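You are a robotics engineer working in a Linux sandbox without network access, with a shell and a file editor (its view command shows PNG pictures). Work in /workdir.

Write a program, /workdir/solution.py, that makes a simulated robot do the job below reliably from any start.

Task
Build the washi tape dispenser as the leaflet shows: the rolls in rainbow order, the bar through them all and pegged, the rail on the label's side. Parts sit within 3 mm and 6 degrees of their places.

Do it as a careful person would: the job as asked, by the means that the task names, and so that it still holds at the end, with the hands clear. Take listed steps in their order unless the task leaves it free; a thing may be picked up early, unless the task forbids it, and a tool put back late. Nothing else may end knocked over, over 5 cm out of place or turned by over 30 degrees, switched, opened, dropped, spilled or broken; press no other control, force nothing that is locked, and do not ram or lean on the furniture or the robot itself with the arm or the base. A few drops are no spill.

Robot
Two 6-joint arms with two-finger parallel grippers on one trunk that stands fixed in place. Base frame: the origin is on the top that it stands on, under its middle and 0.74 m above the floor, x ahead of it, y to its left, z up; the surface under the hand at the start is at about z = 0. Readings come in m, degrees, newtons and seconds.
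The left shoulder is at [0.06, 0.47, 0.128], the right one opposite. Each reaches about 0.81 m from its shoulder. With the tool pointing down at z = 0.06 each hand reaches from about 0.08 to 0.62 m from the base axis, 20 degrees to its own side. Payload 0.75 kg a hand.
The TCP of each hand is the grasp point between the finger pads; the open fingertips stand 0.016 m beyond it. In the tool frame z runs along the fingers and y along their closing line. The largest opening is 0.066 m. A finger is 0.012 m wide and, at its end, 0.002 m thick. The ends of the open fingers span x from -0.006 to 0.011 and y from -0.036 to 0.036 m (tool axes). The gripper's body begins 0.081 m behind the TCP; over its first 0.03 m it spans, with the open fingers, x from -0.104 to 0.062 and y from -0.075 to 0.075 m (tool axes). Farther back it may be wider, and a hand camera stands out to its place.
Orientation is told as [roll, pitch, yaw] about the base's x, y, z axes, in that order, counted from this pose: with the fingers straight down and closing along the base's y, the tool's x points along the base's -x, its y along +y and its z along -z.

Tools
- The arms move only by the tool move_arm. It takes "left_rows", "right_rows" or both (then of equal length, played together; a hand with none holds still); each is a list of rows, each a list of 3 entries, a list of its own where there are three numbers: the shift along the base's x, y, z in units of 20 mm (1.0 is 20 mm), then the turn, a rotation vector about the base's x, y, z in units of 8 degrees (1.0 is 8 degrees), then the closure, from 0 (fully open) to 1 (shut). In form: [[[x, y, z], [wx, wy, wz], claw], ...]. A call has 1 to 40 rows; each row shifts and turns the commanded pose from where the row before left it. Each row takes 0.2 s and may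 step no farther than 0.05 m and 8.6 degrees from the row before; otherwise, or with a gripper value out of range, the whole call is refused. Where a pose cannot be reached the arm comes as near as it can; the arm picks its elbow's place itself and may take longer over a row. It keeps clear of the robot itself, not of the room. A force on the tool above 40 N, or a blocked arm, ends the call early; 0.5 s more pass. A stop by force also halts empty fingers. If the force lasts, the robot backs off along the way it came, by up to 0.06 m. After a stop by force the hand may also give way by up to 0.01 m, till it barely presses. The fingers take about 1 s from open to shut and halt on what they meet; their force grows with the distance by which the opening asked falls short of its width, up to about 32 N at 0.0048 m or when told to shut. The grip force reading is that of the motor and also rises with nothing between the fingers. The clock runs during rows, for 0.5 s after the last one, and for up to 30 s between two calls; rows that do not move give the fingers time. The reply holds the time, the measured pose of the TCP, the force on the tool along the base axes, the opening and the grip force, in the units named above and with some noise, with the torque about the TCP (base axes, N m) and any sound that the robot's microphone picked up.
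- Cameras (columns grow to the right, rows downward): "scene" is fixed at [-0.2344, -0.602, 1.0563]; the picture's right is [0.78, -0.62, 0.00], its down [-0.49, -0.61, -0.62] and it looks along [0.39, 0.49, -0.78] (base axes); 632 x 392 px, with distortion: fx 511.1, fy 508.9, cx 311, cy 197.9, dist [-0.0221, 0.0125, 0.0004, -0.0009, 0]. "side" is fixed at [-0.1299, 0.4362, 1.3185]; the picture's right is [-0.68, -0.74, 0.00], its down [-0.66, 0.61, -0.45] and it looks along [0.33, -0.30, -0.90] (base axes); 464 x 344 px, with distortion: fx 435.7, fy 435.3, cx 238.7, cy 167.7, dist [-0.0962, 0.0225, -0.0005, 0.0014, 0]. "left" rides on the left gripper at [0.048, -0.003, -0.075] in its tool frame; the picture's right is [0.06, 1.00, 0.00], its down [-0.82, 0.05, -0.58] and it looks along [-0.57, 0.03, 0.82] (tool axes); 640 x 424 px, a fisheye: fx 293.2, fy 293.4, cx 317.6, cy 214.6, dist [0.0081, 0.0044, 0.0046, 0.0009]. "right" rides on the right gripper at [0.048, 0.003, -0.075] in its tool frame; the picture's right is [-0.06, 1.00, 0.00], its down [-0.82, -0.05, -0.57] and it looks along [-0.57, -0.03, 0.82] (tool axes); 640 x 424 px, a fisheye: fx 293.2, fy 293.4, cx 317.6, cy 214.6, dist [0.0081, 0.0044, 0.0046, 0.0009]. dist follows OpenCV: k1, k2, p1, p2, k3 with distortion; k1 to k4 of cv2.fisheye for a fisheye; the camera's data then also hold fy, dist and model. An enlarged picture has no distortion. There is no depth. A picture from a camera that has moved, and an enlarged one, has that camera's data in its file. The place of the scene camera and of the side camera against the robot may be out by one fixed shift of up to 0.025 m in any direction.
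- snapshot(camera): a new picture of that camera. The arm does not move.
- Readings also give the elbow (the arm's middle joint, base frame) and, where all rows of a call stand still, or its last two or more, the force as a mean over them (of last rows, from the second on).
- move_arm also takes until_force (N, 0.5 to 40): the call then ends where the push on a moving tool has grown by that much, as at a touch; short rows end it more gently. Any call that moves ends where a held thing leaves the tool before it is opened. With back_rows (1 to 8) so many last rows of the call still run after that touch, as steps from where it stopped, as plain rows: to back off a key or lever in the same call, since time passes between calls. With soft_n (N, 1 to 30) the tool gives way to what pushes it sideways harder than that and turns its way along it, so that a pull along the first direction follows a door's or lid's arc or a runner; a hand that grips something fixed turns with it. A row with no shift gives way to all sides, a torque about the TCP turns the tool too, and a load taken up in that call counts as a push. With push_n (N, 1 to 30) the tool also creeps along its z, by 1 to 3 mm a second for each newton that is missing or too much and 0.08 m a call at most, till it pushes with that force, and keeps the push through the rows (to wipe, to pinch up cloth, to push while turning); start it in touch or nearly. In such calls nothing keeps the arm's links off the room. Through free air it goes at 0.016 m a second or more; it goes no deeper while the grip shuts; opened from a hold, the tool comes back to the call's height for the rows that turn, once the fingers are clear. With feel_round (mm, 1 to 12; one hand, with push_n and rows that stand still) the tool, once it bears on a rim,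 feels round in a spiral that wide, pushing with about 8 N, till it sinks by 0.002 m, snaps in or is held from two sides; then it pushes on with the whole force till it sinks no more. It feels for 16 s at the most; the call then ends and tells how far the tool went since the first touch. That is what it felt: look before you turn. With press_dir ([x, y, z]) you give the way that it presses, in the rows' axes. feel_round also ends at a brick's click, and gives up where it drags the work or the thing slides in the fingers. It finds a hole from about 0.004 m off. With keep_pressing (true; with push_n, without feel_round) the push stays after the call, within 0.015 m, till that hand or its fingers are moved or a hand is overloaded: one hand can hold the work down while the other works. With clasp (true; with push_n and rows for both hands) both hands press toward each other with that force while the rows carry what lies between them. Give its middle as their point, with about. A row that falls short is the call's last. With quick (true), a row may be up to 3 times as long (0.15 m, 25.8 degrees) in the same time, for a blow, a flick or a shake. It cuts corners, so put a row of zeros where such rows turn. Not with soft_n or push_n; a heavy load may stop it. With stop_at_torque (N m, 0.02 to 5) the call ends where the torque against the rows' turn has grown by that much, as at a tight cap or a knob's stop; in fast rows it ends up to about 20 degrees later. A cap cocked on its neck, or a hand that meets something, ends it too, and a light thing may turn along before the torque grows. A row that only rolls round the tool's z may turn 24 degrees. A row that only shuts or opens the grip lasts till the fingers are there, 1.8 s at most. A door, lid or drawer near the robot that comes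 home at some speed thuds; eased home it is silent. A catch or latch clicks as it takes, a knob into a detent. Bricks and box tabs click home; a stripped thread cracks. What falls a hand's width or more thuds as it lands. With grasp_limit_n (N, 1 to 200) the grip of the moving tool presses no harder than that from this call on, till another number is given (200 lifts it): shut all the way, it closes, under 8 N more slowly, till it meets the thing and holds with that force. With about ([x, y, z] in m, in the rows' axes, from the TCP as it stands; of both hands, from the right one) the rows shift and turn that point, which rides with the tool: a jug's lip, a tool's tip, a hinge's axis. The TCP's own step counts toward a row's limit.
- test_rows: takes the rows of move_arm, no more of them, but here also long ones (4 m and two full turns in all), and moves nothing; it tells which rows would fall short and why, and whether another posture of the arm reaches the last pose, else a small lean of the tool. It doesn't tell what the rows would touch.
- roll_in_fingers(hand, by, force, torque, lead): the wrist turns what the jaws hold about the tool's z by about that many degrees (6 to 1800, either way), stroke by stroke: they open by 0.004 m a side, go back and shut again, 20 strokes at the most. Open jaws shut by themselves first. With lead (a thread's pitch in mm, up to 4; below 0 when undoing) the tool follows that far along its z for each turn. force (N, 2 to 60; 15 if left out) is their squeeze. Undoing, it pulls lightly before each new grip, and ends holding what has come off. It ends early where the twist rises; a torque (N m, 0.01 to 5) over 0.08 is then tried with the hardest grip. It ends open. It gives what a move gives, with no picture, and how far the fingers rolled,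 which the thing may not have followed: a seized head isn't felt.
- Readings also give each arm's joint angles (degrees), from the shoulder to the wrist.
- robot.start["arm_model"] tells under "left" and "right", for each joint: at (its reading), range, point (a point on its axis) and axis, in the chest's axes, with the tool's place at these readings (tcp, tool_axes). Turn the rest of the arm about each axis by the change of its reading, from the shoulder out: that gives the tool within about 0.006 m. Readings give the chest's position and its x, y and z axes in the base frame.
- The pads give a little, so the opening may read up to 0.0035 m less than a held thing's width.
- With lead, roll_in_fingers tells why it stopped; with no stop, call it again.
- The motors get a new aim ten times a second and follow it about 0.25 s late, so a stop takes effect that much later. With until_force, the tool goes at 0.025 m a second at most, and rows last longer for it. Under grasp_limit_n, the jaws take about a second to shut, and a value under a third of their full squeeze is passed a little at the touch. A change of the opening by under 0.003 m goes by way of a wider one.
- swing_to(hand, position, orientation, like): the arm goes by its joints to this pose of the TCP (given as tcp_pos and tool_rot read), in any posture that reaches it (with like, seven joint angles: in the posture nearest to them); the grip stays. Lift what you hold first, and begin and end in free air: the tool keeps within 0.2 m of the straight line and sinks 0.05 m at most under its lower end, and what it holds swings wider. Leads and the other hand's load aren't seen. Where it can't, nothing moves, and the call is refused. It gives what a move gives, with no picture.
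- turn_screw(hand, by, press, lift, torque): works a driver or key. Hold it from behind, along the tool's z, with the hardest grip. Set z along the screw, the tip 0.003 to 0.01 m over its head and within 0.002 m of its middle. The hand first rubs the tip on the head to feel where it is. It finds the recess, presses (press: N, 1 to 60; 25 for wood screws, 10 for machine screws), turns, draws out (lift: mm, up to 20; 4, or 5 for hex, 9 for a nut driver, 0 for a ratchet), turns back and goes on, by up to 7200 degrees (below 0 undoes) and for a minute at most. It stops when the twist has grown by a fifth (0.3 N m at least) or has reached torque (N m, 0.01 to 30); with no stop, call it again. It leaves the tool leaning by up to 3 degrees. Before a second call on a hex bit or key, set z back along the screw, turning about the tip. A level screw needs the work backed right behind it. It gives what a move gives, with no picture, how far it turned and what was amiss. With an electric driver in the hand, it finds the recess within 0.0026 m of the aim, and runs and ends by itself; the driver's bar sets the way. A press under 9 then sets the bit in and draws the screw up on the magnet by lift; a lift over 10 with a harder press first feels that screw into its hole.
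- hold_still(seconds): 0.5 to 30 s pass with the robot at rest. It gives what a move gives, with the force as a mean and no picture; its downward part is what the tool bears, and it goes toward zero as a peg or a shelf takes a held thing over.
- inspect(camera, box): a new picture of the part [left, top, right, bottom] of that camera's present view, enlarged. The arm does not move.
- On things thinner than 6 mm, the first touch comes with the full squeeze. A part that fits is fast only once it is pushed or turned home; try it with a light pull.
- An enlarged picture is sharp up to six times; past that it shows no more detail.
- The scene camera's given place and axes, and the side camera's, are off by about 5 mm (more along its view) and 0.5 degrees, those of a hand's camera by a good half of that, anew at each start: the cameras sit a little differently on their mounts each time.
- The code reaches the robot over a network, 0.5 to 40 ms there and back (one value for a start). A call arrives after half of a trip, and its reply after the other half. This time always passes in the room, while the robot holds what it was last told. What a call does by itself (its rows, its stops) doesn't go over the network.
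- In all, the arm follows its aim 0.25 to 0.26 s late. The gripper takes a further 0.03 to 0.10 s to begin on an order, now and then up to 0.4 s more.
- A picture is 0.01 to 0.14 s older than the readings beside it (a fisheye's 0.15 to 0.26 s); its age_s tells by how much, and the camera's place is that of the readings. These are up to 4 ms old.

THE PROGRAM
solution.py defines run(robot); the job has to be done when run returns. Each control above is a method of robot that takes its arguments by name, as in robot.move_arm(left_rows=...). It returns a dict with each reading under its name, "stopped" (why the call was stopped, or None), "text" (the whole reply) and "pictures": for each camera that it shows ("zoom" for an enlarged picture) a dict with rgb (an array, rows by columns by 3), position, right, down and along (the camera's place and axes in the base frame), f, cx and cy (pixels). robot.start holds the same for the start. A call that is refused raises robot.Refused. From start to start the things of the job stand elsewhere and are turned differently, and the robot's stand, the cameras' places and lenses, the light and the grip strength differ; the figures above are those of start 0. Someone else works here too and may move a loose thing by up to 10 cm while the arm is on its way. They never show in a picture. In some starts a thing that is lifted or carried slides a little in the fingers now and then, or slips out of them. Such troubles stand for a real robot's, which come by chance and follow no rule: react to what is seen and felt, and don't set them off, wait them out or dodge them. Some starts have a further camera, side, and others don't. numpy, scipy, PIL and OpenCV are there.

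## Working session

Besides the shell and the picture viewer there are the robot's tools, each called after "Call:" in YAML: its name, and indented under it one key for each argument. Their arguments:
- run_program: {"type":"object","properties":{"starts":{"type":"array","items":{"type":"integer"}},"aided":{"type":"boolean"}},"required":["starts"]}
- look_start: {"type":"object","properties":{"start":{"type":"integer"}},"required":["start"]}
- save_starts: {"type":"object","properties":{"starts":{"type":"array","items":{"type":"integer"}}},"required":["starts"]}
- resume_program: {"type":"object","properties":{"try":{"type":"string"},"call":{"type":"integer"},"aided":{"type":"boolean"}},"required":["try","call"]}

Start 0 reads:
clock: 0.0
left_tcp_pos: [0.3157, 0.158, 0.2497]
left_tool_rot: [0.7, 0.6, -0.3]
left_contact_force: [0.6, -0.2, 0.3]
left_torque: [0.01, 0.02, -0.02]
left_gripper_width: 0.066
left_finger_force: 0.2
left_joint angles: [50.7, 9.6, 0.0, 73.6, 0.0, 97.8, 50.3]
left_elbow: [0.1291, 0.3862, 0.4139]
right_tcp_pos: [0.3363, -0.107, 0.2143]
right_tool_rot: [-0.8, 0.5, 0.2]
right_contact_force: [-0.3, 0.0, 0.3]
right_torque: [0.07, 0.0, 0.01]
right_gripper_width: 0.066
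right_finger_force: 0.0
right_joint angles: [52.7, 20.4, 0.0, 64.7, 0.0, 95.9, 52.5]
right_elbow: [0.1569, -0.3419, 0.3879]
chest position: [-0.0001, -0.0001, 0.128]
chest axes: [[1.0, 0.0, 0.0], [0.0, 1.0, 0.0], [0.0, 0.0, 1.0]]
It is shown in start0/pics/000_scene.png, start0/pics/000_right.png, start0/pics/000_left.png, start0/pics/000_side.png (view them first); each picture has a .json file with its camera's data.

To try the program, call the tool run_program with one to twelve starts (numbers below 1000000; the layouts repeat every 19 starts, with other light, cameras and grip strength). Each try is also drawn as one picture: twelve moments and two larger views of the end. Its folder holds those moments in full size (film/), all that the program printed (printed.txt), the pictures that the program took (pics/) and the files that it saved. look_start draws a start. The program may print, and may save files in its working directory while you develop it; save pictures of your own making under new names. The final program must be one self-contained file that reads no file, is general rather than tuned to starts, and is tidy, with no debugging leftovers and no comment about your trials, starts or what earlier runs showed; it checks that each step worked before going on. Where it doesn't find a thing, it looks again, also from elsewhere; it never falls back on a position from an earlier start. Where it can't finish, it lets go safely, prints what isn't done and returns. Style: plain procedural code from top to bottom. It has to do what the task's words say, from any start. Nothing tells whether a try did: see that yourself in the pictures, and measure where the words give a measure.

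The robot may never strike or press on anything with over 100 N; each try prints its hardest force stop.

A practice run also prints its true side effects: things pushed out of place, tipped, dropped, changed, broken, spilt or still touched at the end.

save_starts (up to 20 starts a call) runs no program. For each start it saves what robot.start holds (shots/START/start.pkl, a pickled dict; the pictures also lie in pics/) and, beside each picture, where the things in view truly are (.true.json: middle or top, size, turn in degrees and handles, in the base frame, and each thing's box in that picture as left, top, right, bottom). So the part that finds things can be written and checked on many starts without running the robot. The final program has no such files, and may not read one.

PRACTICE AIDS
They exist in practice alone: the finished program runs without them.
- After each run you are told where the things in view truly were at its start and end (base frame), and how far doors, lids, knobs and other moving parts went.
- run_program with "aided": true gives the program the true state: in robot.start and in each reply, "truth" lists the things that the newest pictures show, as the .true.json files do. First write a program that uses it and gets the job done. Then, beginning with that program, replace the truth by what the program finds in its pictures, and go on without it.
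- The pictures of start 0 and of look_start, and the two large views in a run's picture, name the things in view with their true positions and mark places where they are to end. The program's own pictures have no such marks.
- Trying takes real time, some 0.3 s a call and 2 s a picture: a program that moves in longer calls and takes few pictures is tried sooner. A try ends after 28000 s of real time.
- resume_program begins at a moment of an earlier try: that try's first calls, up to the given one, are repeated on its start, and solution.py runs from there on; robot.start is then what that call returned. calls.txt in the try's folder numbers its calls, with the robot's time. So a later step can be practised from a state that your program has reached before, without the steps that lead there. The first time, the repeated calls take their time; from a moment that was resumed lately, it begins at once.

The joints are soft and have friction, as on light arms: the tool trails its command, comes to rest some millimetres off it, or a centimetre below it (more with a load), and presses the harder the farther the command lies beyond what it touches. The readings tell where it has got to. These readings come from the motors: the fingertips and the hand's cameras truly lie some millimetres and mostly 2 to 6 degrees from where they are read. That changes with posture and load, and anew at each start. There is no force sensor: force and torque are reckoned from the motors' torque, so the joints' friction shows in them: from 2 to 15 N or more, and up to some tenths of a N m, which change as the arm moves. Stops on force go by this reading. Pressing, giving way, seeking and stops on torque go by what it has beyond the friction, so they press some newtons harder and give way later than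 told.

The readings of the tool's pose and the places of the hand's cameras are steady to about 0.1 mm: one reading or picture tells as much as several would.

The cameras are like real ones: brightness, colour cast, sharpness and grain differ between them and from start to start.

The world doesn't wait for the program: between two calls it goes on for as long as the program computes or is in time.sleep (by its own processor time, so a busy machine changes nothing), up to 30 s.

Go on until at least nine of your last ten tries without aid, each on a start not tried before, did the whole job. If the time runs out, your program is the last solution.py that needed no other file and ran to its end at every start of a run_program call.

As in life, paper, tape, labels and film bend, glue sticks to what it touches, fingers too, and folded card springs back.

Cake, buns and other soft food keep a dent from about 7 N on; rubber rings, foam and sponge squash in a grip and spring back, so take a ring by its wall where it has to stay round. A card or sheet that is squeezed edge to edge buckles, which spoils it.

```bash
cd /workdir && ls -laR . | head -50 && cat start0/pics/*.json | head -150; nproc; free -g; python3 -V
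```

```text
.:
total 16
drwxr-xr-x  4 agent agent 4096 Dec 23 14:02 .
drwxr-xr-x 22 root  root  4096 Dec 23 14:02 ..
drwxr-xr-x  2 agent agent 4096 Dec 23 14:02 pics
drwxr-xr-x  3 agent agent 4096 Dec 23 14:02 start0

./pics:
total 8
drwxr-xr-x 2 agent agent 4096 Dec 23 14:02 .
drwxr-xr-x 4 agent agent 4096 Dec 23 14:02 ..

./start0:
total 12
drwxr-xr-x 3 agent agent 4096 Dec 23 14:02 .
drwxr-xr-x 4 agent agent 4096 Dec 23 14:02 ..
drwxr-xr-x 2 agent agent 4096 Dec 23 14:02 pics

./start0/pics:
total 1304
drwxr-xr-x 2 agent agent   4096 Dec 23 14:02 .
drwxr-xr-x 3 agent agent   4096 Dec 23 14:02 ..
-rw-r--r-- 1 agent agent    272 Jan  1  1970 000_left.json
-rw-r--r-- 1 agent agent 345231 Jan  1  1970 000_left.png
-rw-r--r-- 1 agent agent    275 Jan  1  1970 000_right.json
-rw-r--r-- 1 agent agent 328776 Jan  1  1970 000_right.png
-rw-r--r-- 1 agent agent    277 Jan  1  1970 000_scene.json
-rw-r--r-- 1 agent agent 340462 Jan  1  1970 000_scene.png
-rw-r--r-- 1 agent agent    278 Jan  1  1970 000_side.json
-rw-r--r-- 1 agent agent 284946 Jan  1  1970 000_side.png
{"position": [0.2694, 0.154, 0.3255], "right": [-0.0541, 0.9984, 0.0141], "down": [0.8224, 0.0366, 0.5677], "along": [0.5664, 0.0423, -0.8231], "f": 293.2, "cx": 317.6, "cy": 214.6, "fy": 293.4, "dist": [0.0081, 0.0044, 0.0046, 0.0009], "model": "fisheye", "age_s": 0.182}{"position": [0.2898, -0.1034, 0.2898], "right": [0.0566, 0.9983, -0.0139], "down": [0.8223, -0.0387, 0.5678], "along": [0.5663, -0.0435, -0.823], "f": 293.2, "cx": 317.6, "cy": 214.6, "fy": 293.4, "dist": [0.0081, 0.0044, 0.0046, 0.0009], "model": "fisheye", "age_s": 0.216}{"position": [-0.2344, -0.602, 1.0563], "right": [0.7817, -0.6237, 0.0], "down": [-0.488, -0.6116, -0.6227], "along": [0.3884, 0.4868, -0.7824], "f": 511.1, "cx": 311.0, "cy":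 197.9, "fy": 508.9, "dist": [-0.0221, 0.0125, 0.0004, -0.0009, 0], "model": "radial", "age_s": 0.045}{"position": [-0.1299, 0.4362, 1.3185], "right": [-0.6768, -0.7362, 0.0], "down": [-0.659, 0.6058, -0.4459], "along": [0.3283, -0.3017, -0.8951], "f": 435.7, "cx": 238.7, "cy": 167.7, "fy": 435.3, "dist": [-0.0962, 0.0225, -0.0005, 0.0014, 0], "model": "radial", "age_s": 0.073}2
               total        used        free      shared  buff/cache   available
Mem:               3           0           3           0           0           3
Swap:              0           0           0
Python 3.13.15
```

View /workdir/start0/pics/000_scene.png

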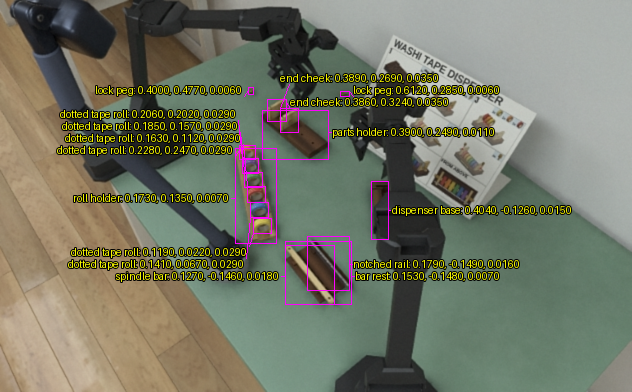

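View /workdir/start0/pics/000_right.png

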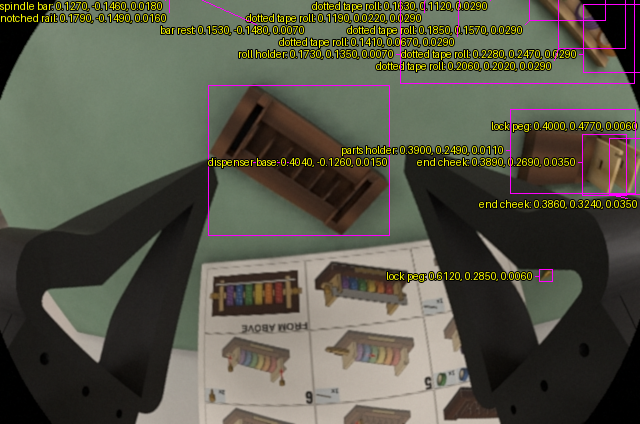

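View /workdir/start0/pics/000_left.png

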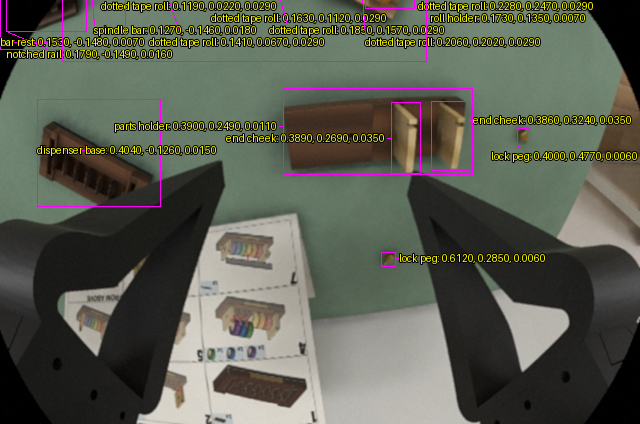

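View /workdir/start0/pics/000_side.png

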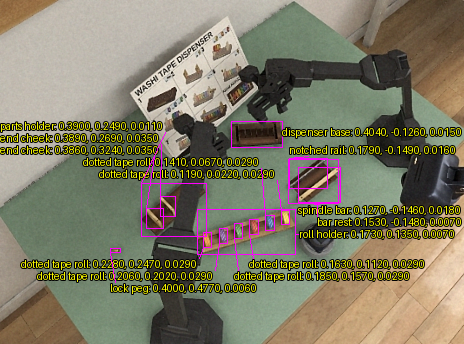

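Call:
save_starts:
  starts: [0,1,2,3,4,5,6,7,8,9,10,11,12,13,14,15,16,17,18,19]

```text
shots/0: start.pkl, pics/000_scene.true.json, pics/000_right.true.json, pics/000_left.true.json, pics/000_side.true.json
shots/1: start.pkl, pics/000_scene.true.json, pics/000_right.true.json, pics/000_left.true.json, pics/000_side.true.json
shots/2: start.pkl, pics/000_scene.true.json, pics/000_right.true.json, pics/000_left.true.json, pics/000_side.true.json
shots/3: start.pkl, pics/000_scene.true.json, pics/000_right.true.json, pics/000_left.true.json, pics/000_side.true.json
shots/4: start.pkl, pics/000_scene.true.json, pics/000_right.true.json, pics/000_left.true.json, pics/000_side.true.json
shots/5: start.pkl, pics/000_scene.true.json, pics/000_right.true.json, pics/000_left.true.json, pics/000_side.true.json
shots/6: start.pkl, pics/000_scene.true.json, pics/000_right.true.json, pics/000_left.true.json, pics/000_side.true.json
shots/7: start.pkl, pics/000_scene.true.json, pics/000_right.true.json, pics/000_left.true.json, pics/000_side.true.json
shots/8: start.pkl, pics/000_scene.true.json, pics/000_right.true.json, pics/000_left.true.json, pics/000_side.true.json
shots/9: start.pkl, pics/000_scene.true.json, pics/000_right.true.json, pics/000_left.true.json, pics/000_side.true.json
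shots/10: start.pkl, pics/000_scene.true.json, pics/000_right.true.json, pics/000_left.true.json, pics/000_side.true.json
shots/11: start.pkl, pics/000_scene.true.json, pics/000_right.true.json, pics/000_left.true.json, pics/000_side.true.json
shots/12: start.pkl, pics/000_scene.true.json, pics/000_right.true.json, pics/000_left.true.json, pics/000_side.true.json
shots/13: start.pkl, pics/000_scene.true.json, pics/000_right.true.json, pics/000_left.true.json, pics/000_side.true.json
shots/14: start.pkl, pics/000_scene.true.json, pics/000_right.true.json, pics/000_left.true.json, pics/000_side.true.json
shots/15: start.pkl, pics/000_scene.true.json, pics/000_right.true.json, pics/000_left.true.json, pics/000_side.true.json
shots/16: start.pkl, pics/000_scene.true.json, pics/000_right.true.json, pics/000_left.true.json, pics/000_side.true.json
shots/17: start.pkl, pics/000_scene.true.json, pics/000_right.true.json, pics/000_left.true.json, pics/000_side.true.json
shots/18: start.pkl, pics/000_scene.true.json, pics/000_right.true.json, pics/000_left.true.json, pics/000_side.true.json
shots/19: start.pkl, pics/000_scene.true.json, pics/000_right.true.json, pics/000_left.true.json, pics/000_side.true.json
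```

```bash
cd /workdir && ls shots/0 shots/0/pics; cat shots/0/pics/000_scene.true.json; echo; python3 -c "
import pickle
d=pickle.load(open('shots/0/start.pkl','rb'))
for k,v in d.items():
    if k=='pictures':
        for c,p in v.items():
            print(c,{a:(b if a!='rgb' else b.shape) for a,b in p.items()})
    else: print(k,v)
"; pip list 2>/dev/null
```

```text
shots/0:
pics
start.pkl

shots/0/pics:
000_left.json
000_left.png
000_left.true.json
000_right.json
000_right.png
000_right.true.json
000_scene.json
000_scene.png
000_scene.true.json
000_side.json
000_side.png
000_side.true.json
{"time_s": 0.0, "things": [{"name": "dispenser base", "centre": [0.404, -0.126, 0.015], "size": [0.17, 0.08, 0.03], "yaw": 51.0, "tilt": 0, "foot_top_z": [0.0, 0.03], "box": [371, 181, 388, 239]}, {"name": "dotted tape roll", "centre": [0.163, 0.112, 0.029], "size": [0.042, 0.042, 0.015], "yaw": 154.0, "tilt": 90, "foot_top_z": [0.007, 0.051], "box": [247, 186, 265, 202]}, {"name": "dotted tape roll", "centre": [0.228, 0.247, 0.029], "size": [0.042, 0.042, 0.015], "yaw": 154.0, "tilt": 90, "foot_top_z": [0.007, 0.051], "box": [239, 145, 255, 159]}, {"name": "dotted tape roll", "centre": [0.119, 0.022, 0.029], "size": [0.042, 0.042, 0.015], "yaw": 154.0, "tilt": 90, "foot_top_z": [0.007, 0.051], "box": [253, 218, 271, 233]}, {"name": "dotted tape roll", "centre": [0.185, 0.157, 0.029], "size": [0.042, 0.042, 0.015], "yaw": 154.0, "tilt": 90, "foot_top_z": [0.007, 0.051], "box": [244, 172, 262, 187]}, {"name": "dotted tape roll", "centre": [0.141, 0.067, 0.029], "size": [0.042, 0.042, 0.015], "yaw": 154.0, "tilt": 90, "foot_top_z": [0.007, 0.051], "box": [250, 202, 268, 217]}, {"name": "dotted tape roll", "centre": [0.206, 0.202, 0.029], "size": [0.042, 0.042, 0.015], "yaw": 154.0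, "tilt": 90, "foot_top_z": [0.007, 0.051], "box": [242, 158, 258, 173]}, {"name": "end cheek", "centre": [0.386, 0.324, 0.035], "size": [0.008, 0.06, 0.058], "yaw": -87.0, "tilt": 0, "foot_top_z": [0.006, 0.064], "box": [267, 99, 286, 121]}, {"name": "lock peg", "centre": [0.612, 0.285, 0.006], "size": [0.013, 0.013, 0.027], "yaw": -123.0, "tilt": 90, "foot_top_z": [-0.001, 0.014], "box": [340, 91, 349, 96]}, {"name": "end cheek", "centre": [0.389, 0.269, 0.035], "size": [0.008, 0.06, 0.058], "yaw": -87.0, "tilt": 0, "foot_top_z": [0.006, 0.064], "box": [280, 108, 298, 132]}, {"name": "lock peg", "centre": [0.4, 0.477, 0.006], "size": [0.013, 0.013, 0.027], "yaw": -46.0, "tilt": 90, "foot_top_z": [-0.001, 0.014], "box": [248, 87, 253, 94]}, {"name": "spindle bar", "centre": [0.127, -0.146, 0.018], "size": [0.182, 0.012, 0.008], "yaw": -94.0, "tilt": 0, "foot_top_z": [0.014, 0.022], "box": [285, 245, 334, 304]}, {"name": "notched rail", "centre": [0.179, -0.149, 0.016], "size": [0.16, 0.004, 0.02], "yaw": -94.0, "tilt": 0, "foot_top_z": [0.006, 0.026], "box": [307, 236, 349, 290]}, {"name": "parts holder", "centre": [0.39, 0.249, 0.011], "size": [0.21, 0.07, 0.022], "yaw": -87.0, "tilt": 0, "foot_top_z": [0.0, 0.022], "box": [262, 110, 328, 159]}, {"name": "bar rest", "centre": [0.153, -0.148, 0.007], "size": [0.14, 0.09, 0.014], "yaw": -94.0, "tilt": 0, "foot_top_z": [0.0, 0.014], "box": [285, 241, 351, 304]}, {"name": "roll holder", "centre": [0.173, 0.135, 0.007], "size": [0.3, 0.06, 0.014], "yaw": -116.0, "tilt": 0, "foot_top_z": [0.0, 0.014], "box": [235, 148, 276, 243]}]}
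stopped None
text clock: 0.0
left_tcp_pos: [0.3157, 0.158, 0.2497]
left_tool_rot: [0.7, 0.6, -0.3]
left_contact_force: [0.6, -0.2, 0.3]
left_torque: [0.01, 0.02, -0.02]
left_gripper_width: 0.066
left_finger_force: 0.2
left_joint angles: [50.7, 9.6, 0.0, 73.6, 0.0, 97.8, 50.3]
left_elbow: [0.1291, 0.3862, 0.4139]
right_tcp_pos: [0.3363, -0.107, 0.2143]
right_tool_rot: [-0.8, 0.5, 0.2]
right_contact_force: [-0.3, 0.0, 0.3]
right_torque: [0.07, 0.0, 0.01]
right_gripper_width: 0.066
right_finger_force: 0.0
right_joint angles: [52.7, 20.4, 0.0, 64.7, 0.0, 95.9, 52.5]
right_elbow: [0.1569, -0.3419, 0.3879]
chest position: [-0.0001, -0.0001, 0.128]
chest axes: [[1.0, 0.0, 0.0], [0.0, 1.0, 0.0], [0.0, 0.0, 1.0]]
clock 0.0
left_tcp_pos [0.3157, 0.158, 0.2497]
left_tool_rot [0.7, 0.6, -0.3]
left_contact_force [0.6, -0.2, 0.3]
left_torque [0.01, 0.02, -0.02]
left_gripper_width 0.066
left_finger_force 0.2
left_joint angles [50.7, 9.6, 0.0, 73.6, 0.0, 97.8, 50.3]
left_elbow [0.1291, 0.3862, 0.4139]
right_tcp_pos [0.3363, -0.107, 0.2143]
right_tool_rot [-0.8, 0.5, 0.2]
right_contact_force [-0.3, 0.0, 0.3]
right_torque [0.07, 0.0, 0.01]
right_gripper_width 0.066
right_finger_force 0.0
right_joint angles [52.7, 20.4, 0.0, 64.7, 0.0, 95.9, 52.5]
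right_elbow [0.1569, -0.3419, 0.3879]
chest position [-0.0001, -0.0001, 0.128]
chest axes [[1.0, 0.0, 0.0], [0.0, 1.0, 0.0], [0.0, 0.0, 1.0]]
scene {'position': array([-0.2344, -0.602 ,  1.0563]), 'right': array([ 0.7817, -0.6237,  0.    ]), 'down': array([-0.488 , -0.6116, -0.6227]), 'along': array([ 0.3884,  0.4868, -0.7824]), 'f': 511.1, 'cx': 311.0, 'cy': 197.9, 'fy': 508.9, 'dist': array([-0.0221,  0.0125,  0.0004, -0.0009,  0.    ]), 'model': 'radial', 'age_s': 0.045, 'rgb': (392, 632, 3)}
right {'position': array([ 0.2898, -0.1034,  0.2898]), 'right': array([ 0.0566,  0.9983, -0.0139]), 'down': array([ 0.8223, -0.0387,  0.5678]), 'along': array([ 0.5663, -0.0435, -0.823 ]), 'f': 293.2, 'cx': 317.6, 'cy': 214.6, 'fy': 293.4, 'dist': array([0.0081, 0.0044, 0.0046, 0.0009]), 'model': 'fisheye', 'age_s': 0.216, 'rgb': (424, 640, 3)}
left {'position': array([0.2694, 0.154 , 0.3255]), 'right': array([-0.0541,  0.9984,  0.0141]), 'down': array([0.8224, 0.0366, 0.5677]), 'along': array([ 0.5664,  0.0423, -0.8231]), 'f': 293.2, 'cx': 317.6, 'cy': 214.6, 'fy': 293.4, 'dist': array([0.0081, 0.0044, 0.0046, 0.0009]), 'model': 'fisheye', 'age_s': 0.182, 'rgb': (424, 640, 3)}
side {'position': array([-0.1299,  0.4362,  1.3185]), 'right': array([-0.6768, -0.7362,  0.    ]), 'down': array([-0.659 ,  0.6058, -0.4459]), 'along': array([ 0.3283, -0.3017, -0.8951]), 'f': 435.7, 'cx': 238.7, 'cy': 167.7, 'fy': 435.3, 'dist': array([-0.0962,  0.0225, -0.0005,  0.0014,  0.    ]), 'model': 'radial', 'age_s': 0.073, 'rgb': (344, 464, 3)}
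arm_model {'left': {'at': [50.68, 9.61, 0.0, 73.59, 0.01, 97.76, 50.32], 'range': [[-175.0, 175.0], [-104.0, 70.0], [0.0, 0.0], [2.0, 178.0], [-175.0, 175.0], [-105.0, 126.0], [-175.0, 175.0]], 'point': [[0.06, 0.47, -0.048], [0.06, 0.47, 0.0], [0.06, 0.47, 0.0], [0.1289, 0.3858, 0.2859], [0.2548, 0.2322, 0.3096], [0.3177, 0.1554, 0.3214], [0.3165, 0.1567, 0.2167]], 'axis': [[0.0, 0.0, -1.0], [0.7736, 0.6336, 0.0], [0.0, 0.0, 0.0], [0.7736, 0.6336, 0.0], [-0.6292, 0.7682, -0.1184], [0.7737, 0.6336, -0.0002], [0.0108, -0.0128, 0.9999]], 'slides': [False, False, False, False, False, False, False], 'tcp': [0.3156, 0.1579, 0.1217], 'tool_axes': [[-0.9999, 0.0054, 0.01], [0.0055, 0.9999, 0.0127], [-0.01, 0.0128, -0.9999]]}, 'right': {'at': [52.75, 20.44, 0.0, 64.66, -0.02, 95.9, 52.5], 'range': [[-175.0, 175.0], [-104.0, 70.0], [0.0, 0.0], [2.0, 178.0], [-175.0, 175.0], [-105.0, 126.0], [-175.0, 175.0]], 'point': [[0.06, -0.47, -0.048], [0.06, -0.47, 0.0], [0.06, -0.47, 0.0], [0.1572, -0.3422, 0.2604], [0.2778, -0.1836, 0.2774], [0.3381, -0.1043, 0.286], [0.3371, -0.1058, 0.1813]], 'axis': [[0.0, 0.0, 1.0], [-0.796, 0.6053, 0.0], [0.0, 0.0, 0.0], [-0.796, 0.6053, 0.0], [0.6031, 0.7931, 0.0854], [-0.796, 0.6053, -0.0004], [-0.0103, -0.0142, -0.9998]], 'slides': [False, False, False, False, False, False, False], 'tcp': [0.3362, -0.1071, 0.0863], 'tool_axes': [[-0.9999, -0.0034, 0.0095], [-0.0035, 0.9999, -0.0141], [-0.0095, -0.0142, -0.9999]]}}
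```

```bash
cd /workdir && mkdir -p v && python3 -c "
from PIL import Image
import os
for s in range(20): print(s, sorted(f for f in os.listdir(f'shots/{s}/pics') if f.endswith('png')))
for k in range(4):
    ims=[Image.open(f'shots/{s}/pics/000_scene.png') for s in range(k*6,min(20,k*6+6))]
    W=Image.new('RGB',(640*3,430*2))
    for i,im in enumerate(ims): W.paste(im,((i%3)*640,(i//3)*430))
    W.save(f'v/sc{k}.png')
"
```

```text
0 ['000_left.png', '000_right.png', '000_scene.png', '000_side.png']
1 ['000_left.png', '000_right.png', '000_scene.png', '000_side.png']
2 ['000_left.png', '000_right.png', '000_scene.png', '000_side.png']
3 ['000_left.png', '000_right.png', '000_scene.png', '000_side.png']
4 ['000_left.png', '000_right.png', '000_scene.png', '000_side.png']
5 ['000_left.png', '000_right.png', '000_scene.png', '000_side.png']
6 ['000_left.png', '000_right.png', '000_scene.png', '000_side.png']
7 ['000_left.png', '000_right.png', '000_scene.png', '000_side.png']
8 ['000_left.png', '000_right.png', '000_scene.png', '000_side.png']
9 ['000_left.png', '000_right.png', '000_scene.png', '000_side.png']
10 ['000_left.png', '000_right.png', '000_scene.png', '000_side.png']
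11 ['000_left.png', '000_right.png', '000_scene.png', '000_side.png']
12 ['000_left.png', '000_right.png', '000_scene.png', '000_side.png']
13 ['000_left.png', '000_right.png', '000_scene.png', '000_side.png']
14 ['000_left.png', '000_right.png', '000_scene.png', '000_side.png']
15 ['000_left.png', '000_right.png', '000_scene.png', '000_side.png']
16 ['000_left.png', '000_right.png', '000_scene.png', '000_side.png']
17 ['000_left.png', '000_right.png', '000_scene.png', '000_side.png']
18 ['000_left.png', '000_right.png', '000_scene.png', '000_side.png']
19 ['000_left.png', '000_right.png', '000_scene.png', '000_side.png']
```

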